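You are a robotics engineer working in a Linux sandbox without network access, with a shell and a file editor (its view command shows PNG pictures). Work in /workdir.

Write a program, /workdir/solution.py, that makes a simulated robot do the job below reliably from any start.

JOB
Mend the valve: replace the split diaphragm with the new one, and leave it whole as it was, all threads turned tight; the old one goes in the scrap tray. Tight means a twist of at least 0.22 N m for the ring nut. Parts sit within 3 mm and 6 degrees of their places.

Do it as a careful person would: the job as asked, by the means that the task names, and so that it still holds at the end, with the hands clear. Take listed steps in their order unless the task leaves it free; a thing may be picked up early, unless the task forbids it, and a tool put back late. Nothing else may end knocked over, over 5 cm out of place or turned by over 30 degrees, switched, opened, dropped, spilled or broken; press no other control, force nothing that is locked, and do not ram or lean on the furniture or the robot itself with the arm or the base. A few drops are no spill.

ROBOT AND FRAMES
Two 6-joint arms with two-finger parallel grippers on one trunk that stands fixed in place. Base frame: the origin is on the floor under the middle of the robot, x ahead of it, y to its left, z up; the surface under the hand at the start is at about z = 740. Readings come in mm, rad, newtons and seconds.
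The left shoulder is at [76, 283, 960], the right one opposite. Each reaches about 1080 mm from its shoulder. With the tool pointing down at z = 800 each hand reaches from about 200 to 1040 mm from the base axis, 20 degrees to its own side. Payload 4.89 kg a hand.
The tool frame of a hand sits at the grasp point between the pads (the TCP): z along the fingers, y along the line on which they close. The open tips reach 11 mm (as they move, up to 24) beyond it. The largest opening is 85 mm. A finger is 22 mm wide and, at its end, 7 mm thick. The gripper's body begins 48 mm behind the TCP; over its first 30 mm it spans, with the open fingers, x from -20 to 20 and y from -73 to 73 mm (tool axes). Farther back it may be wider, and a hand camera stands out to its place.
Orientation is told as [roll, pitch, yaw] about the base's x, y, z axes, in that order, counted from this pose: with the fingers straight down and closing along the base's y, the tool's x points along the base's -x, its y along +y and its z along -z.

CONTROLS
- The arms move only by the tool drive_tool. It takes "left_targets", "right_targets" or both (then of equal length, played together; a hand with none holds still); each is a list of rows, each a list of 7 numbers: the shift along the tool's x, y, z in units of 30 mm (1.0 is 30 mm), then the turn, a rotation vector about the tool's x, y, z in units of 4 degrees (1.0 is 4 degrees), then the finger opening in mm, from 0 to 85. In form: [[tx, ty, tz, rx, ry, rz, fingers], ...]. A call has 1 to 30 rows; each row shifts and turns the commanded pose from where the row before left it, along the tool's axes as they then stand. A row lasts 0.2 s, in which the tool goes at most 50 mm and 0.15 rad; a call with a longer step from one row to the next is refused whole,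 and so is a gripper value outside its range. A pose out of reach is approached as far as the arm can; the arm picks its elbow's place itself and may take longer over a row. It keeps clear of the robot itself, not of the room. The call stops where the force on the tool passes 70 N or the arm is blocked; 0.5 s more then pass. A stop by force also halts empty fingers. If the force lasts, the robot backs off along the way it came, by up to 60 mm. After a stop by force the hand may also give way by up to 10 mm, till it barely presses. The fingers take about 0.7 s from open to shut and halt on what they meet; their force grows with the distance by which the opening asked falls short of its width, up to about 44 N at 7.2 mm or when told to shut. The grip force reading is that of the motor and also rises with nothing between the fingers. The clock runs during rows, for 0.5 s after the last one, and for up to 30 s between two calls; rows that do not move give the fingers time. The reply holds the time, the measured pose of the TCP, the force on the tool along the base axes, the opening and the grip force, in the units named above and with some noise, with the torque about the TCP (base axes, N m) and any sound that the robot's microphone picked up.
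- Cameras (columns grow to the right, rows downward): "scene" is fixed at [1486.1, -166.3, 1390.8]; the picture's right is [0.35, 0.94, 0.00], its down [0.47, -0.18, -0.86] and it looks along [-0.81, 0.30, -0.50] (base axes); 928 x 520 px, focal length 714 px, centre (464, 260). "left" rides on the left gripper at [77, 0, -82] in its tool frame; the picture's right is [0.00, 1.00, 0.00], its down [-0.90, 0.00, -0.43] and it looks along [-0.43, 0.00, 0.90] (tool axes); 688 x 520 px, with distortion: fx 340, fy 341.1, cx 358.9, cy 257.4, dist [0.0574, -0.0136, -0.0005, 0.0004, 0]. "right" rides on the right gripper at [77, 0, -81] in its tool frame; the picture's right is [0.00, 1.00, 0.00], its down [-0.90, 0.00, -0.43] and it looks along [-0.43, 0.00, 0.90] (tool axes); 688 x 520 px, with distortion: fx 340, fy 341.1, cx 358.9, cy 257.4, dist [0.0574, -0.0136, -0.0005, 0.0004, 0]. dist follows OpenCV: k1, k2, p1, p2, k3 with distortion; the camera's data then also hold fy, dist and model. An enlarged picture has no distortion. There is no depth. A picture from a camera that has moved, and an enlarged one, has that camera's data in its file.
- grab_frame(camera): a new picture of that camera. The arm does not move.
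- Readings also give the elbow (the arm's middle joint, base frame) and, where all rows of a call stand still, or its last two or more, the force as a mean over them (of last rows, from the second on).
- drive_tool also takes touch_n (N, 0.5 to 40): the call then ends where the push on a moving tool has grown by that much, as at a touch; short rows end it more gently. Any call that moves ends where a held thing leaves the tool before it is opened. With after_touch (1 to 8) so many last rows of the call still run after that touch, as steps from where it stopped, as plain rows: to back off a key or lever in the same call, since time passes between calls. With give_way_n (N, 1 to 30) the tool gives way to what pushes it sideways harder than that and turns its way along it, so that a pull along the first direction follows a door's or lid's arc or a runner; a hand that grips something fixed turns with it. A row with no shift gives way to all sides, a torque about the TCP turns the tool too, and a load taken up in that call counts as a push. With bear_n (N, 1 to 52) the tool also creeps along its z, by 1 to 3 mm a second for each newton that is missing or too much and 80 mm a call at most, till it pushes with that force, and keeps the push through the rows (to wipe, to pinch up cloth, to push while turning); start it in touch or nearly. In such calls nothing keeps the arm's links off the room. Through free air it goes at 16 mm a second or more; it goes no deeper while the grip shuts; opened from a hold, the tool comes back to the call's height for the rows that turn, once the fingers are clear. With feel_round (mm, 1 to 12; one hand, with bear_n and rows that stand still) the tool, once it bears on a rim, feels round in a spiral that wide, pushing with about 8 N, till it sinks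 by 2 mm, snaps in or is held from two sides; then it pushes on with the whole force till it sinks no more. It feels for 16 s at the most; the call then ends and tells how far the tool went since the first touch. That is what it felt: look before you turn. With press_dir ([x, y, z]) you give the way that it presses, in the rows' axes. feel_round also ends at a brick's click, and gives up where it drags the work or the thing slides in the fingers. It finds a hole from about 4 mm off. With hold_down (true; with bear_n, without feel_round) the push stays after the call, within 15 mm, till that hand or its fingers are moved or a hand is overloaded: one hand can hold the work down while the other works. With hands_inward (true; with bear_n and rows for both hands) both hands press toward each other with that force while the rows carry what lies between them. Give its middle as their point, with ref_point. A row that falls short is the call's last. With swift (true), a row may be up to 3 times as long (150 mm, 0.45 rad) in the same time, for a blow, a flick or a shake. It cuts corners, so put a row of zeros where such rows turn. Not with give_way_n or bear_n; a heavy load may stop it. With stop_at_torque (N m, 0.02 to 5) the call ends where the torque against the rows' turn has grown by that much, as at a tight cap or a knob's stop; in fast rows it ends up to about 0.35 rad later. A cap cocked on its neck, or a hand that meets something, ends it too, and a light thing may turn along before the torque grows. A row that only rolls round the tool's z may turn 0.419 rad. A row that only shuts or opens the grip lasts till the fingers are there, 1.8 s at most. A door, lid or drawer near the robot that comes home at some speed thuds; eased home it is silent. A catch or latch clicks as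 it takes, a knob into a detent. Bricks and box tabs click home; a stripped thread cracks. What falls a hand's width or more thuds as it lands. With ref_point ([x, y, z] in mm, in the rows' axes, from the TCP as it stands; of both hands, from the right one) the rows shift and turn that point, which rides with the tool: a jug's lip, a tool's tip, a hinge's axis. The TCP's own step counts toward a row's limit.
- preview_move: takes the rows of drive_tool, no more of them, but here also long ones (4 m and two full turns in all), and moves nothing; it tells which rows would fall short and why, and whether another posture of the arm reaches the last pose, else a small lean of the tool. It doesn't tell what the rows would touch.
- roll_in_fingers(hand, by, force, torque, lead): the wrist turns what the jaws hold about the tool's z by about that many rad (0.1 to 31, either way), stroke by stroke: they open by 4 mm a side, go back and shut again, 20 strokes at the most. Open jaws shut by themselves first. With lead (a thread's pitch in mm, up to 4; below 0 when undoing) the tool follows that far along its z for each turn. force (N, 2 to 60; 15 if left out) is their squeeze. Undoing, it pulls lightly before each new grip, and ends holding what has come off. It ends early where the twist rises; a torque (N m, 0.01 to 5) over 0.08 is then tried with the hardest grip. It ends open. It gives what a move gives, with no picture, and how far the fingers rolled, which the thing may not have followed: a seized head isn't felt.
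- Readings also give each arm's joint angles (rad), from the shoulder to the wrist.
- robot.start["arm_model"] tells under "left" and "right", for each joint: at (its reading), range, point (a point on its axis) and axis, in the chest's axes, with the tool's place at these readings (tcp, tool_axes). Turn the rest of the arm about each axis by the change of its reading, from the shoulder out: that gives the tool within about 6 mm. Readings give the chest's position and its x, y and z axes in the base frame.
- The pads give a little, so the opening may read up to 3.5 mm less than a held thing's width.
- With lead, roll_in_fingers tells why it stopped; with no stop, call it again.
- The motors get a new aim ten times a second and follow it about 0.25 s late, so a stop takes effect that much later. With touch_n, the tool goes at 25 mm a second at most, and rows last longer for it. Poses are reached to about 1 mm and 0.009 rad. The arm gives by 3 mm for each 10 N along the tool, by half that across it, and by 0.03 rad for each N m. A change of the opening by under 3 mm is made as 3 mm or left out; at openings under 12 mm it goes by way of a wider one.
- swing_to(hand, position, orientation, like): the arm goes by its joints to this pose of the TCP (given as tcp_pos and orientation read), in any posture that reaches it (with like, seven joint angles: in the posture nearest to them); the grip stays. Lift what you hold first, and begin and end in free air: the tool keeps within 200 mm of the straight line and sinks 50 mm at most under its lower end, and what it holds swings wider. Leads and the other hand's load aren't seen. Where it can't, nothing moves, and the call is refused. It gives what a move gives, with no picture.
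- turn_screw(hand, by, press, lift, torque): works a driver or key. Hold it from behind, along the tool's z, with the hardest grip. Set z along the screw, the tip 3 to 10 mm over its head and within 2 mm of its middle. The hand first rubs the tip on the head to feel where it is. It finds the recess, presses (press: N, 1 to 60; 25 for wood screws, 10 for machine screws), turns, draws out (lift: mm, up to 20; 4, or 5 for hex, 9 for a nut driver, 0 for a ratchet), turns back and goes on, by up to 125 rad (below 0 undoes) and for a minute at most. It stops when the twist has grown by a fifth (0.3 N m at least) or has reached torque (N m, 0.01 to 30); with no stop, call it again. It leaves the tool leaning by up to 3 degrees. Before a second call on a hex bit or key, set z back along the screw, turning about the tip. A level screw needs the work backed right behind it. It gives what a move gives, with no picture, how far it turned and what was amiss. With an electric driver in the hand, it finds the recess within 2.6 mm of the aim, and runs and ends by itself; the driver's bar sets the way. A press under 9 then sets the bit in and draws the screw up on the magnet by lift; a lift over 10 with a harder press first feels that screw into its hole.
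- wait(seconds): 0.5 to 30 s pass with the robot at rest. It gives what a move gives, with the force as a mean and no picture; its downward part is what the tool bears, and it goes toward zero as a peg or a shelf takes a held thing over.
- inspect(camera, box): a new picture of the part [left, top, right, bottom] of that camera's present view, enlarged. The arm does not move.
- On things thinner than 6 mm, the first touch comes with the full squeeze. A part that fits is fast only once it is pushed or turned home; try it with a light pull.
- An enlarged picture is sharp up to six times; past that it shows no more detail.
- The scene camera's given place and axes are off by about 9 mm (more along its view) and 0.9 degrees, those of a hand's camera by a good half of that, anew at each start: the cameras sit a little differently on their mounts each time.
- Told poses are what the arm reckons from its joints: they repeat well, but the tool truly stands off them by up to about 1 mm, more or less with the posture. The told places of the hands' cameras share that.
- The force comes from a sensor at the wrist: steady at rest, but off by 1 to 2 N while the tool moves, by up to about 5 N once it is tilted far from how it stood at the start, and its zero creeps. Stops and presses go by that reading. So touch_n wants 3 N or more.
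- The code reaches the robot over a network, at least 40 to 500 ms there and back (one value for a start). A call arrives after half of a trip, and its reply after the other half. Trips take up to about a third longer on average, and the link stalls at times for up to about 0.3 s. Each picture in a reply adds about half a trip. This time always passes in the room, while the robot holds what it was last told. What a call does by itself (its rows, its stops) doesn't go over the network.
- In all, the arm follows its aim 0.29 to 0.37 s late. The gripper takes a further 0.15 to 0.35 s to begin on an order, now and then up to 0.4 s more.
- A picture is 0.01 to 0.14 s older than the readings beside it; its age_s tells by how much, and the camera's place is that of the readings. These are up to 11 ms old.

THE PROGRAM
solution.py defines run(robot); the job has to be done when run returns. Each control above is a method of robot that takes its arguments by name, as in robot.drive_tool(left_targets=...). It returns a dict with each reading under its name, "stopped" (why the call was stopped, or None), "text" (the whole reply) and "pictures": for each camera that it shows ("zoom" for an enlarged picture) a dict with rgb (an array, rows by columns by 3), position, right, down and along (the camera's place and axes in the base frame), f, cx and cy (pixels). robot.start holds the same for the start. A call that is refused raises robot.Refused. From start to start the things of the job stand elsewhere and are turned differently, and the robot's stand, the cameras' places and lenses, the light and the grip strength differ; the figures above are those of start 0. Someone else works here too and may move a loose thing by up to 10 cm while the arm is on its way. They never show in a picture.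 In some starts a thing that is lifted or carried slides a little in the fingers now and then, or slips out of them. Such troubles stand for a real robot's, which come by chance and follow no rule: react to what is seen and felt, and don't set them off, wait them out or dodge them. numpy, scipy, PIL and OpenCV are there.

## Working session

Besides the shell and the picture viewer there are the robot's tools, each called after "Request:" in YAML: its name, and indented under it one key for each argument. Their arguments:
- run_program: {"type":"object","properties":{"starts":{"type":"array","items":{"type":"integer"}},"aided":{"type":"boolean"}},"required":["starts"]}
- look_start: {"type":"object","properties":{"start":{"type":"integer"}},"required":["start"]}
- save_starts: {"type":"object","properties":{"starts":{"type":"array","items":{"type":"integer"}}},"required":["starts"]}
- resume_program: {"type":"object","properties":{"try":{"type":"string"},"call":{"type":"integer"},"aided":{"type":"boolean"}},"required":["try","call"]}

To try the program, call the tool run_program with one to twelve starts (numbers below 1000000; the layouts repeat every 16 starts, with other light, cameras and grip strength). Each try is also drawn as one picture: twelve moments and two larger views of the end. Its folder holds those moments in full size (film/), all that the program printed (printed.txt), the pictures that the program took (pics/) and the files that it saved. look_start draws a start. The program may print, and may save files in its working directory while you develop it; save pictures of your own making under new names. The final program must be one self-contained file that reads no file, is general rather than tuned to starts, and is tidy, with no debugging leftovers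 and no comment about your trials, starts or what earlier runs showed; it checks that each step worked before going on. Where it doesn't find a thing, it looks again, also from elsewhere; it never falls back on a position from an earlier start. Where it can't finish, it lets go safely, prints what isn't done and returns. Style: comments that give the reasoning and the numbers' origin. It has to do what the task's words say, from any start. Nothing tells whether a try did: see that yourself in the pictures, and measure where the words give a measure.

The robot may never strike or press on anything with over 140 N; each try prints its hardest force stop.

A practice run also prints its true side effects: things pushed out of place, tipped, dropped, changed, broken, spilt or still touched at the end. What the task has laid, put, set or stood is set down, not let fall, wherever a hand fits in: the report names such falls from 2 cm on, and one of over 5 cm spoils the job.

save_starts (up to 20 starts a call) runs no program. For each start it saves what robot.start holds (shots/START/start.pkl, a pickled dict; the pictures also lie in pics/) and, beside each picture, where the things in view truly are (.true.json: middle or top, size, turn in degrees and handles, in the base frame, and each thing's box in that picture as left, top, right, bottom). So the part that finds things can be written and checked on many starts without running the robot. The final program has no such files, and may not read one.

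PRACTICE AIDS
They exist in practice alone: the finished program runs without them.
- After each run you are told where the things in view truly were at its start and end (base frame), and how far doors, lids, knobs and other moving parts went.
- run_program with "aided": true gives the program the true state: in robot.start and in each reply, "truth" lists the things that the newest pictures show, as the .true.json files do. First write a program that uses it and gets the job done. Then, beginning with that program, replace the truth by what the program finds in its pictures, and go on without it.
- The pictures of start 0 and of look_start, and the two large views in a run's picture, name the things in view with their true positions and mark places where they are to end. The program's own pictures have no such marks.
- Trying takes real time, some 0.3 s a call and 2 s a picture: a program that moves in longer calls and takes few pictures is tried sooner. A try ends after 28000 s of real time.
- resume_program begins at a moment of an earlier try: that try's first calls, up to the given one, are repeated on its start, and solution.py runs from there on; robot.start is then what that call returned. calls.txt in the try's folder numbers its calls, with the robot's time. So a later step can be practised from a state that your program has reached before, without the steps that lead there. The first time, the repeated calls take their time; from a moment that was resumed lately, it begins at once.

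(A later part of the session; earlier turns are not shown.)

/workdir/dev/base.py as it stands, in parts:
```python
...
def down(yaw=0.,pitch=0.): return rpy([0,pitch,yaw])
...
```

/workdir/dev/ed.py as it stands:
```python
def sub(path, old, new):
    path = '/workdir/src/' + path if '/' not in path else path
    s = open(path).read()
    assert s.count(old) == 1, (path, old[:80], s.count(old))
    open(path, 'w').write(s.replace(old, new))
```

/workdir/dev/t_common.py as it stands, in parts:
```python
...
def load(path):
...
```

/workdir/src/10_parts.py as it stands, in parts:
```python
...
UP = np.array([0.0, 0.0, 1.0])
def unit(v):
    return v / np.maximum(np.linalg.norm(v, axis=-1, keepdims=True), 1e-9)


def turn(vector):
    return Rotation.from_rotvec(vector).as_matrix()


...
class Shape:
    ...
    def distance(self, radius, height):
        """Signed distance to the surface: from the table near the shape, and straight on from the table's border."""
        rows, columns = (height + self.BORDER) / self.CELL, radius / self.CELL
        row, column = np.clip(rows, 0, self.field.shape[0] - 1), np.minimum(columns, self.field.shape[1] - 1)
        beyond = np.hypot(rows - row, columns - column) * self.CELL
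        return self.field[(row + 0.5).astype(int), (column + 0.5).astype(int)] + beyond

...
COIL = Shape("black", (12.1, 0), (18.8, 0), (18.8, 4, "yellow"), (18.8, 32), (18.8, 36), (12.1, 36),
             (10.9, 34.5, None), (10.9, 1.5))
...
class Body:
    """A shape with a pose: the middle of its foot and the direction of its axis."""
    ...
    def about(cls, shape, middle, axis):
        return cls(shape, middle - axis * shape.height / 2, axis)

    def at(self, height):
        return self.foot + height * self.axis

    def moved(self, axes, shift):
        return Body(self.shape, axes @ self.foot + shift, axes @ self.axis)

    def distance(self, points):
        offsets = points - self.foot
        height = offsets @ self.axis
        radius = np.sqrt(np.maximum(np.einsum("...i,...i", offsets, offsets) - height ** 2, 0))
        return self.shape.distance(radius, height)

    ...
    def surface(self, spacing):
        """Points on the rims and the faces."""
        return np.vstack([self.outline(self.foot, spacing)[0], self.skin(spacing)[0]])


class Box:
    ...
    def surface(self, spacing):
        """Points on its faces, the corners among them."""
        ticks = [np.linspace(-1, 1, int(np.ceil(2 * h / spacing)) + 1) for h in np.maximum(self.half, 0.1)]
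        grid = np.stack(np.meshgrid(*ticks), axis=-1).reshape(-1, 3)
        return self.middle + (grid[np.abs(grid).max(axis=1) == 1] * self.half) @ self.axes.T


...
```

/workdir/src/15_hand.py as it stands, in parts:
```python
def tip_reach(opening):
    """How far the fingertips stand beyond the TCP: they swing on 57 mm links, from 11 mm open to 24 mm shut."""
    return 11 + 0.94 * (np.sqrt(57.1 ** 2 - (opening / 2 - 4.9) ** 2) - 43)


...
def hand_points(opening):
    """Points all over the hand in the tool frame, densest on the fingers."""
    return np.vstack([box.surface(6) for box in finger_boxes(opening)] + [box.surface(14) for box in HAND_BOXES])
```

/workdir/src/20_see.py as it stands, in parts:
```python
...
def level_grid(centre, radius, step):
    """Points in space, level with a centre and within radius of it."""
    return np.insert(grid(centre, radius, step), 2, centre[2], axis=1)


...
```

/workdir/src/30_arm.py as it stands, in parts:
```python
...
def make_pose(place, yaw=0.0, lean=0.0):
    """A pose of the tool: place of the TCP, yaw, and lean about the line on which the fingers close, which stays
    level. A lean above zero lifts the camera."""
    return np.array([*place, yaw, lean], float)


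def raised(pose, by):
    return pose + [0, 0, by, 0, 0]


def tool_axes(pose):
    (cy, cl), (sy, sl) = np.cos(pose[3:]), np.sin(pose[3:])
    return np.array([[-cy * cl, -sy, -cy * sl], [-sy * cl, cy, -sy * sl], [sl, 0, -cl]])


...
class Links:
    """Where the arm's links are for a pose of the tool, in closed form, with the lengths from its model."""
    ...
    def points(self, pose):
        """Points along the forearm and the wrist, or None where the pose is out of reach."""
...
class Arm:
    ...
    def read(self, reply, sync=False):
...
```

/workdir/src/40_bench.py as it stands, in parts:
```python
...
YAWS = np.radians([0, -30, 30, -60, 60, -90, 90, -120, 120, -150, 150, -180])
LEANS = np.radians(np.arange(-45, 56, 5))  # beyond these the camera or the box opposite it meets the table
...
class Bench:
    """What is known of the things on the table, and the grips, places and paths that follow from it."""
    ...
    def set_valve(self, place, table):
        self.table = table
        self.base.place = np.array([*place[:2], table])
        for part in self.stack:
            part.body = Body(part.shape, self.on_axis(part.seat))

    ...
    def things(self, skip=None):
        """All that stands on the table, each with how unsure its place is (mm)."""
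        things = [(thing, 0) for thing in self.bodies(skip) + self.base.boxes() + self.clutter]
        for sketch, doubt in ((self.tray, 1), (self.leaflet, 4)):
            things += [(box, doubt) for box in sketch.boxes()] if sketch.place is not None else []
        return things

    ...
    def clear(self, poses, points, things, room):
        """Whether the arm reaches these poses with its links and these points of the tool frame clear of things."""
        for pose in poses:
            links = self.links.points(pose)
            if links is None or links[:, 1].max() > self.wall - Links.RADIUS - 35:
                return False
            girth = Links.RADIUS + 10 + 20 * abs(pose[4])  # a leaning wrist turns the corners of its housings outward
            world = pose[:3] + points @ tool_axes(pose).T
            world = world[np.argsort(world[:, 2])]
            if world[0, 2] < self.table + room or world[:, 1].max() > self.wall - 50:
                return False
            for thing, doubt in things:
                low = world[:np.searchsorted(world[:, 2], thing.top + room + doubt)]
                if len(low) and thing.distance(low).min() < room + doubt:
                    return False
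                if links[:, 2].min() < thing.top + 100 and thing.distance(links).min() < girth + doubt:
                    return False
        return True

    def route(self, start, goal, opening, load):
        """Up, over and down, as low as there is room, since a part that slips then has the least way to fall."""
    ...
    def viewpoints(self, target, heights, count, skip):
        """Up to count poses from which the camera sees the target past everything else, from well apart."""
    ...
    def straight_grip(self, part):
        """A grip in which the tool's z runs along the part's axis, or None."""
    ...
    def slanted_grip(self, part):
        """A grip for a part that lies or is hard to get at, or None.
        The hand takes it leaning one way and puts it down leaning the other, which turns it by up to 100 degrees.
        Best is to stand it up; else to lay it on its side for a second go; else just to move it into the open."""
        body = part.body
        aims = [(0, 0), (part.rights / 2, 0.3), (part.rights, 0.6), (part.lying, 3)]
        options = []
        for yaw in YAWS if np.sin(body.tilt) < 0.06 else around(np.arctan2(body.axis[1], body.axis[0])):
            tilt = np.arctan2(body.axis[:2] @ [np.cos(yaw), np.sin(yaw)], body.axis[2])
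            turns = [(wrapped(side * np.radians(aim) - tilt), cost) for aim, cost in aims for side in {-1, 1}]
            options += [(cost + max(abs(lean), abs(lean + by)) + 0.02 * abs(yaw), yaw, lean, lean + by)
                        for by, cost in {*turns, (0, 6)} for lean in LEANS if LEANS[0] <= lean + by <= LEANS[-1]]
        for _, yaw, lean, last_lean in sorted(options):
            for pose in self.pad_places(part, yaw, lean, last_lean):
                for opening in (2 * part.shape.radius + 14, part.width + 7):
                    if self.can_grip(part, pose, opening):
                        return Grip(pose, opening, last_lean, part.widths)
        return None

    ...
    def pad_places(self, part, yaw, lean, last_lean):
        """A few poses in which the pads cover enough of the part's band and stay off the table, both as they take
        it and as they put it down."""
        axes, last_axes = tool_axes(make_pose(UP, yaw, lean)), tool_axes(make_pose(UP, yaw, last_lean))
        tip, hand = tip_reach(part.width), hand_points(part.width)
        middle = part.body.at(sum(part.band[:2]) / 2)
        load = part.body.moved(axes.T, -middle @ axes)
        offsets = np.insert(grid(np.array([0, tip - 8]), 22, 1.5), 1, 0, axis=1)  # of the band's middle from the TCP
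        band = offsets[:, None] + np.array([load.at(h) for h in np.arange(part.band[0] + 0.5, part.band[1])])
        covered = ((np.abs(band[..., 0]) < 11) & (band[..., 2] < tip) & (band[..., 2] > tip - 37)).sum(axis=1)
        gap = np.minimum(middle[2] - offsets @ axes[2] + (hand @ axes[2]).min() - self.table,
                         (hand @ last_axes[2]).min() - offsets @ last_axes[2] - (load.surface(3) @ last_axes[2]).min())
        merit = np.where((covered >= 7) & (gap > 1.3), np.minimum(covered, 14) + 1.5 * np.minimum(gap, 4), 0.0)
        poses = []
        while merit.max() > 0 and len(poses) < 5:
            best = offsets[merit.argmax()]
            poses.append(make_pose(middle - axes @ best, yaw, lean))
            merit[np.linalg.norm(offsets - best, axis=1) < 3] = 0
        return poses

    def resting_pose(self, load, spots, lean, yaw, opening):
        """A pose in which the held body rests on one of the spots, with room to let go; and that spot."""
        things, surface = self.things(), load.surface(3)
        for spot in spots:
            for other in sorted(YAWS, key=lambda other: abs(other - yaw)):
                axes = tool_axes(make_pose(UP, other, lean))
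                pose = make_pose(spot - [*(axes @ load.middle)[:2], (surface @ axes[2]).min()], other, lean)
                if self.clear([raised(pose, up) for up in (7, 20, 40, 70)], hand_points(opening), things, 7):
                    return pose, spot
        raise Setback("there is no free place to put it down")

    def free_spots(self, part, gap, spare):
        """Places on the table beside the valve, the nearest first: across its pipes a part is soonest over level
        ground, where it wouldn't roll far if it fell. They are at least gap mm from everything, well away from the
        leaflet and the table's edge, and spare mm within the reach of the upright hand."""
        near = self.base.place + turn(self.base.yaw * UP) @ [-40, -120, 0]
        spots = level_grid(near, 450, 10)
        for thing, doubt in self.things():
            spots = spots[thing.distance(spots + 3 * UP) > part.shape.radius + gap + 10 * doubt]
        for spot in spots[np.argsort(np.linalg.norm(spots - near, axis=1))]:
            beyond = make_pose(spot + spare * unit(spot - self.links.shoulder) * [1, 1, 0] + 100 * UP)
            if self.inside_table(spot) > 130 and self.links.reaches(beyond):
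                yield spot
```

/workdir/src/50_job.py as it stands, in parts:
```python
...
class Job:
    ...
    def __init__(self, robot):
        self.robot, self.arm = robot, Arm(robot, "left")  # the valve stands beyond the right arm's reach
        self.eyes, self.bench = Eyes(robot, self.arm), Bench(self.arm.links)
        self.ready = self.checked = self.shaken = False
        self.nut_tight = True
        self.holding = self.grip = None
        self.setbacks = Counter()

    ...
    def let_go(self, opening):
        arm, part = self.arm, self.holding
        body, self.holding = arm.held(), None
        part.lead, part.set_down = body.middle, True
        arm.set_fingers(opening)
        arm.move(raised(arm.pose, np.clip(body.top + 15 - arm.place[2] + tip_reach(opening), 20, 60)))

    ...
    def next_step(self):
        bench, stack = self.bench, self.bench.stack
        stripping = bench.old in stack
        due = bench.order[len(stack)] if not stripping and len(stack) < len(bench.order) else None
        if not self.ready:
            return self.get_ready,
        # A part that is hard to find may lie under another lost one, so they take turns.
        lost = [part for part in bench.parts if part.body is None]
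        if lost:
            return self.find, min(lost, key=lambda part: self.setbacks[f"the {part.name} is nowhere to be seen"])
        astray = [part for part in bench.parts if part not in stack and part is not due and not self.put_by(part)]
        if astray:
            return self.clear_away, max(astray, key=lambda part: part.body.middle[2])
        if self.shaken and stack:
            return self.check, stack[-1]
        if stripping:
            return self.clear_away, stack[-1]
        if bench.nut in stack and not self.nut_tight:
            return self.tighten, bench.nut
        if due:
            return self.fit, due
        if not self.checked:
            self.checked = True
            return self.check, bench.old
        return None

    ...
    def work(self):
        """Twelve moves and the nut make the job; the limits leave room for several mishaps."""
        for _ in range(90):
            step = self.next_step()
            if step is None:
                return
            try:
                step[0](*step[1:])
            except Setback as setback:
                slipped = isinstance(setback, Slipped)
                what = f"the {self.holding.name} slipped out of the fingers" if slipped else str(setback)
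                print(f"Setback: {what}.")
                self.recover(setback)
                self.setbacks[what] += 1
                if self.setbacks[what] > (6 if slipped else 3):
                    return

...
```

```bash
cd /workdir/runs; grep -E "^#|hold|let go|SETB|!!|WRONG|NOT" 023_start4/log.txt | sed -n 68,110p | cut -c1-170; echo; sed -n '/fit\|clear_away coil/,$p' 023_start10/log.txt | cut -c1-200; echo;  sed -n '/clear_away ring nut/,$p' 023_start13/log.txt | cut -c1-200 | head -50
```

```text
   #552 hold yaw=60 lean=0->0 off=[ 0.2 -0.3  0.6] w=37.3
   #559 let go [720.  200.7 757.9] t1 truth [719, 200, 758] t1 lean=-0
#564 t=1646 cpu=153 fit coil
   #575 hold yaw=60 lean=0->0 off=[-0.2 -0.1  0.4] w=37.3
   #583 let go [719.6 201.  784.5] t1 truth [721, 204, 758] t0 lean=-0
#588 t=1700 cpu=157 fit coil
   #601 hold yaw=60 lean=0->0 off=[ 0.  -0.3  1. ] w=37.3
   #608 let go [720.1 201.2 757.8] t0 truth [720, 200, 758] t0 lean=-0
#613 t=1760 cpu=161 fit coil
   #627 hold yaw=60 lean=0->0 off=[ 0.1 -1.1  1.1] w=37.3
   #634 let go [720.1 201.3 757.8] t0 truth [720, 200, 758] t0 lean=-0
#639 t=1821 cpu=166 fit coil
   #650 hold yaw=60 lean=0->0 off=[-0.6  0.   0. ] w=37.3
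   #657 let go [719.8 201.  757.6] t0 truth [719, 200, 758] t0 lean=-0
#662 t=1876 cpu=170 fit coil
   #676 hold yaw=60 lean=0->0 off=[-0.2 -0.   0.6] w=37.3
   #683 let go [720.3 201.1 757.9] t0 truth [720, 200, 758] t0 lean=-0
#688 t=1937 cpu=174 fit coil
   #702 hold yaw=60 lean=0->0 off=[-1.4 -0.2 -0.3] w=37.3
   #709 let go [720.1 201.2 758.2] t0 truth [719, 200, 758] t0 lean=0
#714 t=1997 cpu=178 fit coil
   #728 hold yaw=60 lean=0->0 off=[ 0.3 -0.4  0.9] w=37.3
   #735 let go [720.  201.3 757.6] t1 truth [719, 200, 758] t1 lean=-0
#740 t=2058 cpu=182 fit coil
   #754 hold yaw=60 lean=0->0 off=[ 0.4 -0.3  0.5] w=37.3
   #761 let go [720.3 200.7 757.8] t0 truth [720, 199, 758] t0 lean=-0
#766 t=2118 cpu=186 fit coil
   #778 hold yaw=60 lean=0->0 off=[ 0.4 -0.1  0.2] w=37.3
   #785 let go [719.9 200.6 757.8] t0 truth [719, 200, 758] t0 lean=-0
#790 t=2175 cpu=190 fit coil
   #804 hold yaw=60 lean=0->0 off=[-0.1 -0.2  0.6] w=37.3
   #811 let go [720.4 201.1 757.7] t0 truth [720, 200, 758] t0 lean=0
#816 t=2237 cpu=194 fit coil
   #827 hold yaw=60 lean=0->0 off=[ 0.4 -0.1  0.8] w=37.3
   #834 let go [719.5 200.9 757.4] t0 truth [719, 200, 758] t0 lean=-0
#839 t=2292 cpu=198 fit coil
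   #853 hold yaw=60 lean=0->0 off=[ 0.1 -0.4  0.1] w=37.3
   #860 let go [719.8 201.2 757.4] t0 truth [719, 200, 758] t0 lean=0
#865 t=2352 cpu=203 fit coil
   #879 hold yaw=60 lean=0->0 off=[-0.6  0.5  0.4] w=37.3
   #886 let go [720.5 200.7 758.1] t0 truth [720, 200, 758] t0 lean=0
#891 t=2414 cpu=208 fit coil
   #905 hold yaw=60 lean=0->0 off=[-0.5 -0.3 -0.1] w=37.3

#130 t=384 cpu=87 clear_away coil
   #134 ok coil [899.8 129.5 823.2] t0 truth [900, 130, 823] t0 n=2 [t0 s0.84 c0.85 sc368]
   #143 hold yaw=0 lean=0->0 off=[ 0.3 -0.1  0.4] w=37.2
   #145 INJECT coil
    !! #146 new diaphragm moved [781.0, 102.0, 754.0] y139.0 -> [742.0, 73.0, 754.0] y-129.0 t0
    !! #146 scrap tray moved [757.0, 22.0, 751.0] y16.0 -> [758.0, 14.0, 751.0] y14.0 t0
    #146 drive_tool t=426 p=[792.9, 125.3, 911.7] F=[-0.1, 0.3, -0.7] w=0.0  ['heard: thud']
   #147 SETBACK it slipped out of the fingers at [792.9 125.3 911.7]  astray=False
#149 t=433 cpu=89 find coil
   #160 examine [666.  117.3 752.2] [664.8 116.4 757.9] t0 sup=0.81 col=0.88 sc=549  truth [666, 116, 758] t0 n=3
   #164 ok coil [664.7 116.2 758. ] t0 truth [666, 116, 758] t0 n=2 [t0 s0.82 c0.89 sc378 | t180 s0.82 c0.89 sc376]
#164 t=470 cpu=98 check ring nut
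   #168 ok ring nut [899.8 129.5 795.1] t0 truth [900, 130, 795] t0 n=2 [t0 s0.81 c0.87 sc234]
#168 t=480 cpu=99 clear_away ring nut
   #172 ok ring nut [899.8 129.5 795.1] t0 truth [900, 130, 795] t0 n=2 [t1 s0.83 c0.87 sc237]
   #178 hold yaw=0 lean=0->0 off=[-0.1  0.3  0.8] w=52.7
    #179 roll_in_fingers t=571 p=[900.0, 129.7, 813.9] F=[0.2, 0.7, -1.0] w=66.0  ['fingers rolled: -15.01']
    !! #180 ring nut moved [900.0, 130.0, 800.0] y140.0 -> [900.0, 130.0, 807.0] y139.0 t0
    #180 roll_in_fingers t=603 p=[900.0, 129.6, 821.1] F=[0.1, 0.2, -1.5] w=52.7 it has come off its thread and is still held ['fingers rolled: -6.283']
   #187 let go [629.3 -20.6 749.9] t0 truth [630, -21, 750] t0 lean=-0
   #192 ok ring nut [629.  -19.6 750. ] t0 truth [630, -20, 750] t0 n=1 [t1 s0.83 c0.92 sc161 | t179 s0.31 c0.89 sc7]
#192 t=634 cpu=102 clear_away guide tube
   #196 ok guide tube [899.8 129.5 821.1] t0 truth [900, 130, 821] t0 n=2 [t0 s0.82 c0.77 sc298]
   #205 hold yaw=0 lean=0->0 off=[-0.1  0.5  0.9] w=20.8
   #207 INJECT guide tube
    !! #208 solenoid coil moved [666.0, 116.0, 758.0] y107.0 -> [657.0, 116.0, 758.0] y101.0 t0
    #208 drive_tool t=678 p=[794.1, 108.6, 901.8] F=[0.0, 0.4, -1.3] w=0.0  ['heard: thud']
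   #209 SETBACK it slipped out of the fingers at [794.1 108.7 901.8]  astray=False
#211 t=684 cpu=104 find guide tube
   #222 examine [730.5 115.6 752.2] [736.4 115.1 754.2] t103 sup=0.69 col=0.84 sc=449  truth [737, 115, 754] t103 n=3
   #226 ok guide tube [736.2 115.3 754.4] t104 truth [737, 115, 754] t103 n=2 [t104 s0.78 c0.83 sc347 | t76 s0.26 c0.56 sc-18]
#226 t=725 cpu=117 clear_away guide tube
   #230 ok guide tube [736.3 115.4 754.9] t104 truth [737, 115, 754] t103 n=2 [t104 s0.77 c0.83 sc340 | t76 s0.26 c0.56 sc-19]
   #240 SETBACK the fingers met something on their way down to the guide tube at [738.1 115.4 808. ]  astray=False
#241 t=759 cpu=119 clear_away guide tube
   #246 ok guide tube [736.3 115.3 754.4] t103 truth [737, 115, 754] t103 n=2 [t103 s0.76 c0.83 sc339 | t76 s0.26 c0.56 sc-20]
   #256 SETBACK the fingers met something on their way down to the guide tube at [738.1 115.6 808.1]  astray=False
#257 t=795 cpu=122 clear_away guide tube
   #262 ok guide tube [736.5 115.2 754.7] t104 truth [737, 115, 754] t103 n=2 [t104 s0.78 c0.83 sc346 | t76 s0.26 c0.56 sc-18]
   #272 SETBACK the fingers met something on their way down to the guide tube at [738.2 115.6 808.6]  astray=False
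#273 t=829 cpu=125 clear_away guide tube
   #278 ok guide tube [736.3 115.3 754.5] t104 truth [737, 115, 754] t103 n=2 [t104 s0.77 c0.83 sc342 | t76 s0.27 c0.56 sc-17]
   #288 SETBACK the fingers met something on their way down to the guide tube at [737.9 114.8 808. ]  astray=False
end 290 calls, cpu 128.598226511
end 290 calls, cpu 129 rss 352

#80 t=203 cpu=23 clear_away ring nut
   #84 ok ring nut [900.3 228.5 795. ] t0 truth [900, 230, 795] t0 n=2 [t1 s0.83 c0.86 sc235]
   #93 hold yaw=0 lean=0->0 off=[0.  0.3 0.2] w=52.9
    #94 roll_in_fingers t=302 p=[899.1, 229.7, 813.0] F=[0.4, -0.1, 0.4] w=66.5  ['fingers rolled: -15.184']
    !! #95 ring nut moved [900.0, 230.0, 800.0] y150.0 -> [900.0, 230.0, 807.0] y150.0 t1
    #95 roll_in_fingers t=335 p=[900.1, 228.9, 820.3] F=[0.6, -0.4, -0.4] w=53.2 it has come off its thread and is still held ['fingers rolled: -6.283']
   #97 INJECT ring nut
   #99 SETBACK it slipped out of the fingers at [866.8 176.9 903.5]  astray=False
#101 t=351 cpu=25 find ring nut
   #106 examine [ 974.3 -145.9  752.1] None  truth [894, 221, 833] t69 n=0
   #113 examine [866.8 176.9 903.5] [857.7 210.8 796.5] t90 sup=0.30 col=0.10 sc=1  truth [894, 223, 832] t65 n=3
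   #119 examine [900.3 228.5 740.1] [893.8 222.3 832.8] t66 sup=0.78 col=0.54 sc=298  truth [894, 223, 832] t65 n=3
   #123 ok ring nut [894.1 222.1 832.5] t65 truth [894, 223, 832] t65 n=2 [t65 s0.82 c0.82 sc277 | t115 s0.46 c0.83 sc121]
#123 t=418 cpu=42 clear_away ring nut
   #127 ok ring nut [893.8 222.  832.4] t65 truth [894, 223, 832] t65 n=2 [t65 s0.84 c0.82 sc286 | t115 s0.47 c0.82 sc123]
   #134 hold yaw=32 lean=-35->30 off=[-0.4 -0.4 -0.4] w=52.0
   #136 INJECT ring nut
    #137 drive_tool t=456 p=[823.3, 118.4, 899.9] F=[0.4, -0.2, 0.3] w=0.0  ['heard: thud, thud']
   #138 SETBACK it slipped out of the fingers at [823.3 118.4 899.9]  astray=False
#140 t=462 cpu=45 find ring nut
   #148 examine [ 896.2 -148.7  752.1] [ 932.8 -155.8  765.1] t59 sup=0.21 col=0.01 sc=-11  truth [4236, 210, 10] t180 n=2
   #154 examine [823.3 118.4 899.9] [845.7  94.9 789.2] t71 sup=0.25 col=0.02 sc=-9  truth [4236, 210, 10] t180 n=3
   #160 examine [900.3 228.5 740.1] [862.2 223.7 806.2] t82 sup=0.26 col=0.11 sc=-9  truth [4236, 210, 10] t180 n=3
   #166 examine [845.3 186.5 740.1] [844.9 216.1 797.4] t84 sup=0.26 col=0.09 sc=-8  truth [4236, 210, 10] t180 n=3
   #172 examine [845.3 270.5 740.1] [853.4 244.6 799. ] t96 sup=0.28 col=0.08 sc=-3  truth [4236, 210, 10] t180 n=3
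   #179 examine [900.3 186.5 740.1] [893.1 202.7 807.9] t75 sup=0.21 col=0.10 sc=-16  truth [4236, 210, 10] t180 n=3
   #185 examine [900.3 270.5 740.1] [924.7 264.7 768.1] t84 sup=0.35 col=0.11 sc=12  truth [4236, 210, 10] t180 n=3
   #191 examine [955.3 186.5 740.1] [921.7 180.2 769.9] t51 sup=0.19 col=0.07 sc=-21  truth [4236, 210, 10] t180 n=3
   #197 examine [955.3 270.5 740.1] [928.5 260.8 768.1] t89 sup=0.24 col=0.11 sc=-16  truth [4236, 210, 10] t180 n=3
   #203 examine [794.7  73.3 740.1] [790.   44.2 784.2] t71 sup=0.23 col=0.01 sc=-15  truth [4236, 210, 10] t180 n=3
   #209 examine [840.6  53.5 740.1] [847.3  49.2 777.2] t56 sup=0.23 col=0.00 sc=-14  truth [4236, 210, 10] t180 n=3
   #220 examine [ 652.5 -148.1  752.1] [ 687.2 -161.7  768. ] t70 sup=0.12 col=0.03 sc=-35  truth [4236, 210, 10] t180 n=3
   #235 examine [ 463.6 -147.8  752.1] [ 499.1 -161.5  768.2] t70 sup=0.13 col=0.03 sc=-34  truth [4236, 210, 10] t180 n=3
   #239 examine [957.6 478.7 752.1] None  truth [4236, 210, 10] t180 n=0
   #241 examine [807.7 674.9 752.1] None  truth [4236, 210, 10] t180 n=0
   #241 SETBACK the ring nut is nowhere to be seen at [443.5 498.  990.5]  astray=False
#242 t=824 cpu=158 find ring nut
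    ?? #243 leaflet off by 22: [752.3 295.  740.1] y6 truth [760.0, 403.0, 873.0] y5.0
   #252 examine [823.3 118.4 899.9] [851.6  92.6 789.2] t70 sup=0.20 col=0.03 sc=-16  truth [4236, 210, 10] t180 n=3
   #258 examine [900.3 228.5 740.1] [862.3 234.6 806.7] t82 sup=0.26 col=0.11 sc=-8  truth [4236, 210, 10] t180 n=3
   #264 examine [845.3 186.5 740.1] [853.2 213.6 799.7] t96 sup=0.26 col=0.08 sc=-6  truth [4236, 210, 10] t180 n=3
   #270 examine [845.3 270.5 740.1] [844.9 244.3 798.3] t85 sup=0.27 col=0.09 sc=-5  truth [4236, 210, 10] t180 n=3
   #276 examine [900.3 186.5 740.1] [904.3 188.2 770.5] t70 sup=0.24 col=0.09 sc=-13  truth [4236, 210, 10] t180 n=3
   #282 examine [900.3 270.5 740.1] [921.8 264.9 768.5] t84 sup=0.32 col=0.11 sc=6  truth [4236, 210, 10] t180 n=3
   #288 examine [955.3 186.5 740.1] [923.1 185.5 770.1] t72 sup=0.21 col=0.08 sc=-22  truth [4236, 210, 10] t180 n=3
   #294 examine [955.3 270.5 740.1] [913.6 261.7 793.3] t90 sup=0.22 col=0.11 sc=-17  truth [4236, 210, 10] t180 n=3
   #300 examine [794.1  73.2 740.1] [790.1  41.5 786.3] t95 sup=0.24 col=0.02 sc=-13  truth [4236, 210, 10] t180 n=3
   #306 examine [840.2  53.7 740.1] [848.1  50.6 777.3] t56 sup=0.24 col=0.00 sc=-12  truth [4236, 210, 10] t180 n=3
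   #320 examine [669.6 672.7 752.1] None  truth [4236, 210, 10] t180 n=0
   #322 examine [956.8 479.5 752.1] None  truth [4236, 210, 10] t180 n=0
```

```bash
cd /workdir/runs; sed -n '/clear_away coil/,/clear_away ring/p' 023_start4/log.txt | cut -c1-200; grep -n "not free" 023_start*/log.txt | cut -c1-120 | awk -F: '{print $1}' | uniq -c; sed -n '/#5[0-9][0-9] t=.* fit coil/,/#613/p' 023_start4/log.txt | cut -c1-200 | head -30; ls 023_start4/*.pkl | head -30
```

```text
#59 t=154 cpu=21 clear_away coil
   #63 ok coil [849.9 181.  823.2] t0 truth [850, 180, 823] t0 n=2 [t0 s0.81 c0.73 sc310]
   #69 hold yaw=0 lean=0->0 off=[ 0.4 -0.6  1. ] w=37.3
   #76 let go [720.2 201.2 758.1] t0 truth [721, 201, 758] t0 lean=0
   #81 ok coil [721.2 202.1 757. ] t0 truth [721, 201, 758] t0 n=1 [t0 s0.86 c0.84 sc191 | t180 s0.85 c0.83 sc188]
#81 t=210 cpu=24 clear_away ring nut
      1 023_start7/log.txt
#541 t=1590 cpu=149 fit coil
   #545 ok coil [720.7 202.  757.8] t0 truth [721, 201, 758] t0 n=2 [t0 s0.83 c0.86 sc373 | t180 s0.82 c0.86 sc366]
   #552 hold yaw=60 lean=0->0 off=[ 0.2 -0.3  0.6] w=37.3
   #559 let go [720.  200.7 757.9] t1 truth [719, 200, 758] t1 lean=-0
   #564 ok coil [719.8 200.8 757.1] t0 truth [719, 200, 758] t0 n=1 [t0 s0.84 c0.88 sc197 | t180 s0.85 c0.88 sc192]
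#564 t=1646 cpu=153 fit coil
   #568 ok coil [719.5 200.8 757.6] t0 truth [719, 200, 758] t0 n=2 [t0 s0.84 c0.82 sc367 | t180 s0.83 c0.82 sc357]
   #575 hold yaw=60 lean=0->0 off=[-0.2 -0.1  0.4] w=37.3
   #579 INJECT coil
   #583 let go [719.6 201.  784.5] t1 truth [721, 204, 758] t0 lean=-0
   #588 ok coil [721.5 204.7 757.4] t0 truth [721, 204, 758] t0 n=1 [t0 s0.83 c0.86 sc188 | t180 s0.82 c0.85 sc179]
#588 t=1700 cpu=157 fit coil
   #592 ok coil [721.2 204.7 757.7] t0 truth [721, 204, 758] t0 n=2 [t0 s0.82 c0.82 sc356 | t180 s0.82 c0.83 sc354]
   #601 hold yaw=60 lean=0->0 off=[ 0.  -0.3  1. ] w=37.3
   #608 let go [720.1 201.2 757.8] t0 truth [720, 200, 758] t0 lean=-0
   #613 ok coil [720.  201.6 757.1] t0 truth [719, 200, 758] t0 n=1 [t0 s0.84 c0.89 sc199 | t180 s0.84 c0.88 sc191]
023_start4/examine_134.pkl
023_start4/examine_165.pkl
023_start4/examine_273.pkl
023_start4/examine_30.pkl
023_start4/examine_305.pkl
023_start4/examine_451.pkl
023_start4/examine_489.pkl
```

```bash
cd /workdir && python - <<'E'
exec(open('/workdir/dev/t_common.py').read())
d=load('runs/023_start4/examine_489.pkl'); b=d['bench']
b.stack=[b.new,b.plunger,b.tube,b.nut]; b.set_valve(b.base.place,b.table)
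print([(p.name,p.body and p.body.middle) for p in b.parts], b.leaflet.place, np.degrees(b.leaflet.yaw), b.wall, b.clutter)
b.coil.body=Body.about(COIL,np.array([720.7,202,757.8]),UP)
print(b.straight_grip(b.coil)); print(b.slanted_grip(b.coil))
p=b.coil
for yaw in YAWS[:5]:
    pose=make_pose(p.body.at(p.tips+tip_reach(p.width)),yaw)
    L=b.links.points(pose); W=pose[:3]+hand_points(p.width+3)@tool_axes(pose).T
    print(pose,[(round(t.distance(L).min()),round(t.distance(W).min(),1)) for t,_ in b.things()])
print('----')
d=load(sorted(glob.glob('runs/023_start0/examine_4*.pkl'))[2]); b=d['bench']; p=b.new
p.body=Body.about(p.shape,np.array([560.5,-109,749.3]),turn(np.radians(120)*np.array([0,1,0]))@UP)
print(b.slanted_grip(p), p.body.surface(1)[:,2].min(), b.table)
for lean in LEANS[::2]:
    for last in (lean-np.radians(100),lean+np.radians(100),lean-np.radians(30),lean+np.radians(30),lean):
        if LEANS[0]<=last<=LEANS[-1]: print(round(np.degrees(lean)),round(np.degrees(last)),[len(b.pad_places(p,yaw,lean,last)) for yaw in (0,np.pi)],end=' | ')
    print()
E
```

```text
[('split diaphragm', array([742.86,  63.81, 757.57])), ('new diaphragm', array([849.94, 181.01, 801.74])), ('plunger', array([849.94, 181.01, 821.74])), ('guide tube', array([849.94, 181.01, 821.14])), ('ring nut', array([849.94, 181.01, 795.74])), ('coil', array([721.2 , 202.13, 757.02])), ('cap', array([709.86, -57.79, 747.87]))] [827.44 340.01 740.24] 13.423463861848258 631.19745 []
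None
Grip(pose=array([715.45, 192.91, 767.94,   1.05,   0.  ]), opening=np.float64(51.6), last_lean=np.float64(0.0), widths=(33.6, 39.6))
[720.7  202.   770.44   0.     0.  ] [(190, np.float64(75.6)), (231, np.float64(79.7)), (190, np.float64(81.0)), (171, np.float64(74.4)), (164, np.float64(67.7)), (181, np.float64(66.7)), (182, np.float64(1.5)), (317, np.float64(186.9)), (217, np.float64(48.5)), (196, np.float64(78.0)), (193, np.float64(50.3)), (221, np.float64(42.0)), (263, np.float64(119.7)), (204, np.float64(34.9)), (226, np.float64(79.7)), (204, np.float64(34.9)), (59, np.float64(65.2)), (234, np.float64(71.2))]
[720.7  202.   770.44  -0.52   0.  ] [(190, np.float64(74.7)), (231, np.float64(88.7)), (190, np.float64(79.9)), (171, np.float64(73.2)), (164, np.float64(66.5)), (181, np.float64(65.8)), (182, np.float64(1.5)), (317, np.float64(186.8)), (217, np.float64(34.7)), (196, np.float64(64.8)), (193, np.float64(47.1)), (221, np.float64(41.1)), (263, np.float64(119.6)), (204, np.float64(34.9)), (226, np.float64(96.3)), (204, np.float64(34.9)), (59, np.float64(72.3)), (234, np.float64(76.0))]
[720.7  202.   770.44   0.52   0.  ] [(190, np.float64(66.8)), (231, np.float64(79.5)), (190, np.float64(76.1)), (171, np.float64(75.0)), (164, np.float64(71.7)), (181, np.float64(60.7)), (182, np.float64(1.5)), (317, np.float64(188.9)), (217, np.float64(34.6)), (196, np.float64(57.3)), (193, np.float64(33.8)), (221, np.float64(42.9)), (263, np.float64(127.7)), (204, np.float64(37.0)), (226, np.float64(73.4)), (204, np.float64(37.1)), (59, np.float64(65.1)), (234, np.float64(71.2))]
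[720.7  202.   770.44  -1.05   0.  ] [(190, np.float64(54.0)), (231, np.float64(105.6)), (190, np.float64(64.7)), (171, np.float64(61.9)), (164, np.float64(58.6)), (181, np.float64(47.7)), (182, np.float64(1.5)), (317, np.float64(209.4)), (217, np.float64(26.8)), (196, np.float64(46.7)), (193, np.float64(31.1)), (221, np.float64(52.6)), (263, np.float64(137.7)), (204, np.float64(49.8)), (226, np.float64(104.4)), (204, np.float64(49.8)), (59, np.float64(58.3)), (234, np.float64(89.7))]
[720.7  202.   770.44   1.05   0.  ] [(190, np.float64(41.6)), (231, np.float64(97.1)), (190, np.float64(51.8)), (171, np.float64(49.0)), (164, np.float64(45.7)), (181, np.float64(34.8)), (182, np.float64(1.5)), (317, np.float64(180.4)), (217, np.float64(26.8)), (196, np.float64(43.4)), (193, np.float64(22.4)), (221, np.float64(55.0)), (263, np.float64(121.2)), (204, np.float64(51.2)), (226, np.float64(73.2)), (204, np.float64(53.6)), (59, np.float64(74.9)), (234, np.float64(77.2))]
----
None 740.1703884586921 741.0439956616054
-45 55 [1, 2] | -45 -15 [5, 5] | -45 -45 [5, 5] | 
-35 -5 [5, 5] | -35 -35 [5, 5] | 
-25 5 [5, 5] | -25 -25 [5, 5] | 
-15 -45 [5, 5] | -15 15 [5, 5] | -15 -15 [5, 5] | 
-5 -35 [5, 5] | -5 25 [5, 5] | -5 -5 [5, 5] | 
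5 -25 [5, 5] | 5 35 [5, 5] | 5 5 [5, 5] | 
15 -15 [5, 5] | 15 45 [5, 5] | 15 15 [5, 5] | 
25 -5 [5, 5] | 25 55 [5, 5] | 25 25 [5, 5] | 
35 5 [5, 5] | 35 35 [5, 5] | 
45 15 [5, 5] | 45 45 [5, 5] | 
55 -45 [3, 3] | 55 25 [5, 5] | 55 55 [5, 5] | 
```

```bash
cd /workdir && python - <<'E'
exec(open('/workdir/dev/ed.py').read())
J='src/50_job.py'; B='src/40_bench.py'
sub(B,'''        """A few poses in which the pads cover enough of the part's band and stay off the table, both as they take
        it and as they put it down."""''','''        """A few poses in which the pads cover enough of the part's band, miss its flange and stay off the table,
        both as they take it and as they put it down."""''')
sub(B,'''        band = offsets[:, None] + np.array([load.at(h) for h in np.arange(part.band[0] + 0.5, part.band[1])])
        covered = ((np.abs(band[..., 0]) < 11) & (band[..., 2] < tip) & (band[..., 2] > tip - 37)).sum(axis=1)
        gap = np.minimum(middle[2] - offsets @ axes[2] + (hand @ axes[2]).min() - self.table,
                         (hand @ last_axes[2]).min() - offsets @ last_axes[2] - (load.surface(3) @ last_axes[2]).min())
        merit = np.where((covered >= 7) & (gap > 1.3), np.minimum(covered, 14) + 1.5 * np.minimum(gap, 4), 0.0)
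''','''        surface = load.surface(3)

        def between_pads(points, margin):
            x, _, z = (offsets[:, None] + points).T
            return ((np.abs(x) < 11 + margin) & (z < tip + margin) & (z > tip - 37)).sum(axis=0)

        covered = between_pads([load.at(h) for h in np.arange(part.band[0] + 0.5, part.band[1])], 0)
        caught = between_pads(surface[np.abs(surface[:, 1]) > part.width / 2 + 1], 1.5)
        gap = np.minimum(middle[2] - offsets @ axes[2] + (hand @ axes[2]).min() - self.table,
                         (hand @ last_axes[2]).min() - offsets @ last_axes[2] - (surface @ last_axes[2]).min())
        merit = ((covered >= 7) & (caught == 0) & (gap > 1.3)) * (np.minimum(covered, 14) + 1.5 * np.minimum(gap, 4))
''')
sub(B,"aims = [(0, 0), (part.rights / 2, 0.3), (part.rights, 0.6), (part.lying, 3)]",
      "aims = [(0, 0), (part.rights / 2, 0.3), (part.rights, 0.6), (2 * part.rights, 1.5), (part.lying, 3)]")
E
cat > dev/t_grips.py <<'E'
exec(open('/workdir/dev/t_common.py').read())
import time
d=load('runs/023_start4/examine_489.pkl'); b=d['bench']
for q in b.parts: q.body=None
b.stack=[]; b.tray.place=None
for p in b.order:
    for tilt in (p.lying,180):
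        if tilt==180 and p in (b.new,b.tube,b.coil): continue
        out=[];t0=time.time()
        for h in range(0,360,45):
            ax=np.array([np.sin(np.radians(tilt))*np.cos(np.radians(h)),np.sin(np.radians(tilt))*np.sin(np.radians(h)),np.cos(np.radians(tilt))])
            body=Body.about(p.shape,np.array([*map(float,sys.argv[1:3]),0.]),ax); body=body.moved(np.eye(3),UP*(b.table-body.surface(1)[:,2].min()-0.5)); p.body=body
            g=b.slanted_grip(p)
            if g is None: out.append('NONE'); continue
            load_=body.moved(tool_axes(g.pose).T,-g.pose[:3]@tool_axes(g.pose))
            t=np.degrees(np.arccos((tool_axes(make_pose(UP,0,g.last_lean))@load_.axis)[2].clip(-1,1)))
            out.append(f'{np.degrees(g.pose[4]):.0f}>{np.degrees(g.last_lean):.0f}:t{t:.0f}')
        p.body=None
        print(p.name,tilt,out,f'{(time.time()-t0)/8:.1f}s')
E
python dev/t_grips.py 600 -60; python dev/t_grips.py 820 -60
```

```text
new diaphragm 120 ['-25>51:t44', '-30>46:t44', '-30>46:t44', '-30>46:t44', '-25>51:t44', '-30>46:t44', '-30>46:t44', '10>10:t120'] 0.0s
plunger 90 ['45>-45:t0', '45>-45:t0', '-45>45:t0', '-45>45:t0', '-45>45:t0', '-45>45:t0', '45>-45:t0', '40>-42:t8'] 0.0s
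plunger 180 ['-45>45:t90', '-45>45:t90', '-45>45:t90', '-45>45:t90', '-45>45:t90', '-45>45:t90', '-45>45:t90', '-45>45:t90'] 0.0s
guide tube 103 ['-45>52:t6', '-45>52:t6', '-45>52:t6', '-45>52:t6', '-45>52:t6', '-45>52:t6', '-45>52:t6', '40>-41:t22'] 0.0s
ring nut 90 ['45>-45:t0', '45>-45:t0', '-45>45:t0', '-45>45:t0', '-45>45:t0', '-45>45:t0', '45>-45:t0', '40>-39:t11'] 0.0s
ring nut 180 ['-45>45:t90', '-45>45:t90', '-45>45:t90', '-45>45:t90', '-45>45:t90', '-45>45:t90', '-45>45:t90', '-45>45:t90'] 0.0s
coil 90 ['45>-45:t0', '45>-45:t0', '-45>45:t0', '-45>45:t0', '-45>45:t0', '-45>45:t0', '45>-45:t0', '40>-42:t8'] 0.0s
cap 90 ['45>-45:t0', '45>-45:t0', '-45>45:t0', '-45>45:t0', '-45>45:t0', '-45>45:t0', '45>-45:t0', '40>-40:t11'] 0.0s
cap 180 ['-45>45:t90', '-45>45:t90', '-45>45:t90', '-45>45:t90', '-45>45:t90', '-45>45:t90', '-45>45:t90', '-45>45:t90'] 0.0s
new diaphragm 120 ['NONE', '10>10:t120', '-25>51:t44', '-25>51:t44', '-30>46:t44', '-30>46:t44', 'NONE', 'NONE'] 0.1s
plunger 90 ['0>0:t90', '0>0:t90', '-45>45:t0', '-45>45:t0', '-45>45:t0', '-45>45:t0', '0>0:t90', '0>0:t90'] 0.0s
plunger 180 ['-45>45:t90', '-45>45:t90', '-45>45:t90', '-45>45:t90', '-45>45:t90', '-45>45:t90', '-45>45:t90', '-45>45:t90'] 0.0s
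guide tube 103 ['0>0:t103', '0>0:t103', '-45>52:t6', '-45>52:t6', '-45>52:t6', '-45>52:t6', '0>0:t103', '0>0:t103'] 0.0s
ring nut 90 ['0>46:t44', '15>-31:t44', '-45>45:t0', '-45>45:t0', '-45>45:t0', '-45>45:t0', '5>-41:t44', '0>46:t44'] 0.1s
ring nut 180 ['-45>45:t90', '-45>45:t90', '-45>45:t90', '-45>45:t90', '-45>45:t90', '-45>45:t90', '-45>45:t90', '-45>45:t90'] 0.0s
coil 90 ['0>0:t90', '-15>45:t30', '-45>45:t0', '-45>45:t0', '-45>45:t0', '-45>45:t0', '0>0:t90', '0>0:t90'] 0.1s
cap 90 ['0>48:t42', '10>-38:t42', '-45>45:t0', '-45>45:t0', '-45>45:t0', '-45>45:t0', '5>-43:t42', '0>48:t42'] 0.1s
cap 180 ['-45>45:t90', '-45>45:t90', '-45>45:t90', '-45>45:t90', '-45>45:t90', '-45>45:t90', '-45>45:t90', '-45>45:t90'] 0.0s
```

```bash
cd /workdir && python - <<'E'
exec(open('/workdir/dev/ed.py').read())
J='src/50_job.py'; B='src/40_bench.py'
sub(B,'''            girth = Links.RADIUS + 10 + 20 * abs(pose[4])  # a leaning wrist turns the corners of its housings outward
''','''            girth = Links.RADIUS + 8 + 2 * room + 20 * abs(pose[4])  # a leaning wrist turns its corners outward
''')
sub(B,'''        """A pose in which the held body rests on one of the spots, with room to let go; and that spot."""
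        things, surface = self.things(), load.surface(3)
        for spot in spots:
            for other in sorted(YAWS, key=lambda other: abs(other - yaw)):
''','''        """A pose in which the held body rests on one of the spots, with room to let go; and that spot.
        The hand turns little, unless the body will lie: it is easiest to stand up if it points at the robot."""
        things, surface, to_robot = self.things(), load.surface(3), unit((self.links.shoulder - self.base.place)[:2])
        yaws = sorted(YAWS, key=lambda other: 0.2 * abs(other - yaw)
                      - (tool_axes(make_pose(UP, other, lean)) @ load.axis)[:2] @ to_robot)
        for spot in spots:
            for other in yaws:
''')
sub(B,'''        spots = level_grid(near, 450, 10)
''','''        spots = level_grid(near, 450, 10)
        spots = spots[np.linalg.norm(spots - part.lead, axis=1) > 50]  # it is being moved since that place didn't do
''')
sub(J,'''        self.ready = self.checked = self.shaken = False
''','''        self.ready = self.checked = self.shaken = False
        self.unsure = []  # loose parts that a fall or a bump may have moved
''')
sub(J,'''        astray = [part for part in bench.parts if part not in stack and''','''        if self.unsure:
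            return self.confirm, self.unsure.pop(), 1
        astray = [part for part in bench.parts if part not in stack and''')
sub(J,'''        arm, part = self.arm, self.holding
        if isinstance(setback, Slipped):''','''        arm, part = self.arm, self.holding
        self.unsure = [other for other in self.bench.parts if other.body is not None and other not in self.bench.stack]
        if isinstance(setback, Slipped):''')
sub(J,"for _ in range(90):","for _ in range(150):")
E
sed -i 's/^_SEED = .*/_SEED = 3/' dev/inject.py; dev/build.sh dev/hooks.py dev/inject.py; python dev/t_grips.py 600 -60 | head -1; python dev/t_first.py 0 1 2 3 >/dev/null; ls shots | tr '\n' ' '
```

```text
1763 solution.py
new diaphragm 120 ['-25>51:t44', '-30>46:t44', '-30>46:t44', '-30>46:t44', '-25>51:t44', '-30>46:t44', '-30>46:t44', '10>10:t120'] 0.0s
0 1 10 1000 1001 1002 1003 1004 1005 1006 1007 1008 1009 1010 1011 1012 1013 1014 1015 1016 1017 1018 1019 1020 1021 1022 1023 1024 1025 1026 1027 1028 1029 1030 1031 1032 1033 1034 1035 1036 1037 1038 1039 1040 1041 1042 1043 1044 1045 1046 1047 1048 1049 1050 1051 1052 1053 1054 1055 1056 1057 1058 1059 11 12 13 14 15 2 3 4 5 6 7 8 9 
```

```bash
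cd /workdir && cat > dev/t_plan.py <<'E'
exec(open('/workdir/dev/t_common.py').read())
import json
T={}
for n in list(range(16))+list(range(1000,1060)):
    for c in ('scene','left','right'):
        tr=json.load(open(f'shots/{n}/pics/000_{c}.true.json')); tr=tr if isinstance(tr,list) else tr.get('things',tr)
        for t in tr:
            if 'centre' in t: T.setdefault(n%16,{}).setdefault(t['name'],t)
def bench(n):
    s=pickle.load(open(f'shots/{n}/start.pkl','rb')); b=Bench(Links(s,'left')); t=T[n]
    v=np.array(t['retaining cap']['centre'],float); b.set_valve(v,740.)
    b.outline=np.float32([[[v[0]-680,v[1]-390]],[[v[0]+330,v[1]-390]],[[v[0]+330,v[1]+460]],[[v[0]-680,v[1]+460]]]); b.wall=v[1]+460
    for sk,name,back in ((b.leaflet,'leaflet',96),(b.tray,'scrap tray',0)):
        sk.yaw=np.radians(t[name]['yaw']); sk.place=np.array([*t[name]['centre'][:2],740.])-turn(sk.yaw*UP)@[0,back,0]
    b.new.body=Body(b.new.shape,[*t['new diaphragm']['centre'][:2],740]); b.new.lead=b.new.body.middle
    return b
def plan(b):
    out=[]
    for p in b.stack[:0:-1]:
        p.lead=p.body.middle; g=b.straight_grip(p)
        if g is None: out.append(f'{p.name}: NO GRIP'); continue
        A=tool_axes(g.pose); ld=p.body.moved(A.T,-g.pose[:3]@A); p.body=None; b.stack.remove(p)
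        pose,spot=b.resting_pose(ld,b.free_spots(p,40,100),0,g.pose[3],round(p.width)+14)
        r=b.route(raised(g.pose,11),raised(pose,65),round(p.width),ld)
        p.body=Body(p.shape,spot); out.append(f'{(spot-b.base.place)[:2].astype(int)}{"" if len(r)==3 else " DETOUR"}')
    for p in b.order:
        if b.straight_grip(p) is None: out.append(f'{p.name}: NO GRIP BACK {b.slanted_grip(p) is not None}')
        if len(b.viewpoints(p.body.middle,np.array([25,45,75,110])+30,2,p))<2: out.append(f'{p.name}: FEW VIEWS')
    return out
if __name__=='__main__':
  for n in range(16):
    b=bench(n); print(n,b.base.place[:2],'tray',(b.tray.place-b.base.place)[:2],'new',(b.new.body.foot-b.base.place)[:2],*plan(b))
E
python dev/t_plan.py
```

```text
0 [900. 130.] tray [-225. -136.] new [-119.  160.] [-120  -80] [-140  -10] [-140   80] [-220    0] [-50  90] new diaphragm: NO GRIP BACK True
1 [900. 130.] tray [-229.    8.] new [-126. -100.] [-170 -160] [-240 -120] [-220 -230] [-290 -180] [-120  -30]
2 [900. 130.] tray [-211.  -61.] new [-112.   37.] [-170 -160] [-220 -220] [-300 -180] [-330 -100] [-270   30] new diaphragm: NO GRIP BACK True
3 [850. 180.] tray [-300. -106.] new [-207.   11.] [ -60 -120] [-110 -180] [-130  -80] [-190 -170] [-120    0]
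4 [850. 180.] tray [-107. -119.] new [138. -68.] [-140 -240] [-210  -70] [-240 -150] [-220 -240] [-170  -10] new diaphragm: NO GRIP BACK True
5 [900. 130.] tray [-254.  -29.] new [-113.  -89.] [-160 -150] [-130  -10] [-210 -220] [-130   70] [-220 -140]
6 [900. 130.] tray [-221. -121.] new [-211.    7.] [-120  -80] [-130    0] [-290 -250] [-330 -150] [-310  -30] new diaphragm: NO GRIP BACK True
7 [850. 130.] tray [-245. -156.] new [-114.  -28.] [ -80 -110] [-210  -30] [-300  -40] [-290   50] [-120 -160]
8 [850. 130.] tray [-277. -171.] new [-100.  -80.] [-110 -150] [-180  -80] [-230  -10] [-180 -250] [-290  -60]
9 [850. 180.] tray [-308.  -15.] new [-201. -109.] [ -60 -120] [-100 -190] [-140  -50] [-180 -190] [-130 -130]
10 [900. 130.] tray [-143. -108.] new [-159.    7.] [-220 -220] [-260 -150] [-240  -10] [-300  -80] [-280 -230] new diaphragm: NO GRIP BACK True
11 [900. 130.] tray [-292.   23.] new [-100. -136.] [-130  -70] [-170 -170] [-140   10] [-210 -100] [-240 -160]
12 [850. 130.] tray [-102. -144.] new [-214.  -78.] [-140  -40] [-190 -240] [-240 -170] [-240    0] [-280 -100]
13 [900. 230.] tray [ -82. -166.] new [ 35. -63.] [-150  -50] [-200 -120] [-190 -250] [-240  -50] [-230 -180]
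14 [900. 130.] tray [-237.  -70.] new [-95. -81.] [-130  -20] [-190 -190] [-260 -240] [-160   50] [-230   60]
15 [850. 180.] tray [-249. -111.] new [-109.  -90.] [ -80 -160] [-150 -180] ring nut: NO GRIP [-140  -20] [-140 -250] ring nut: NO GRIP BACK True
```

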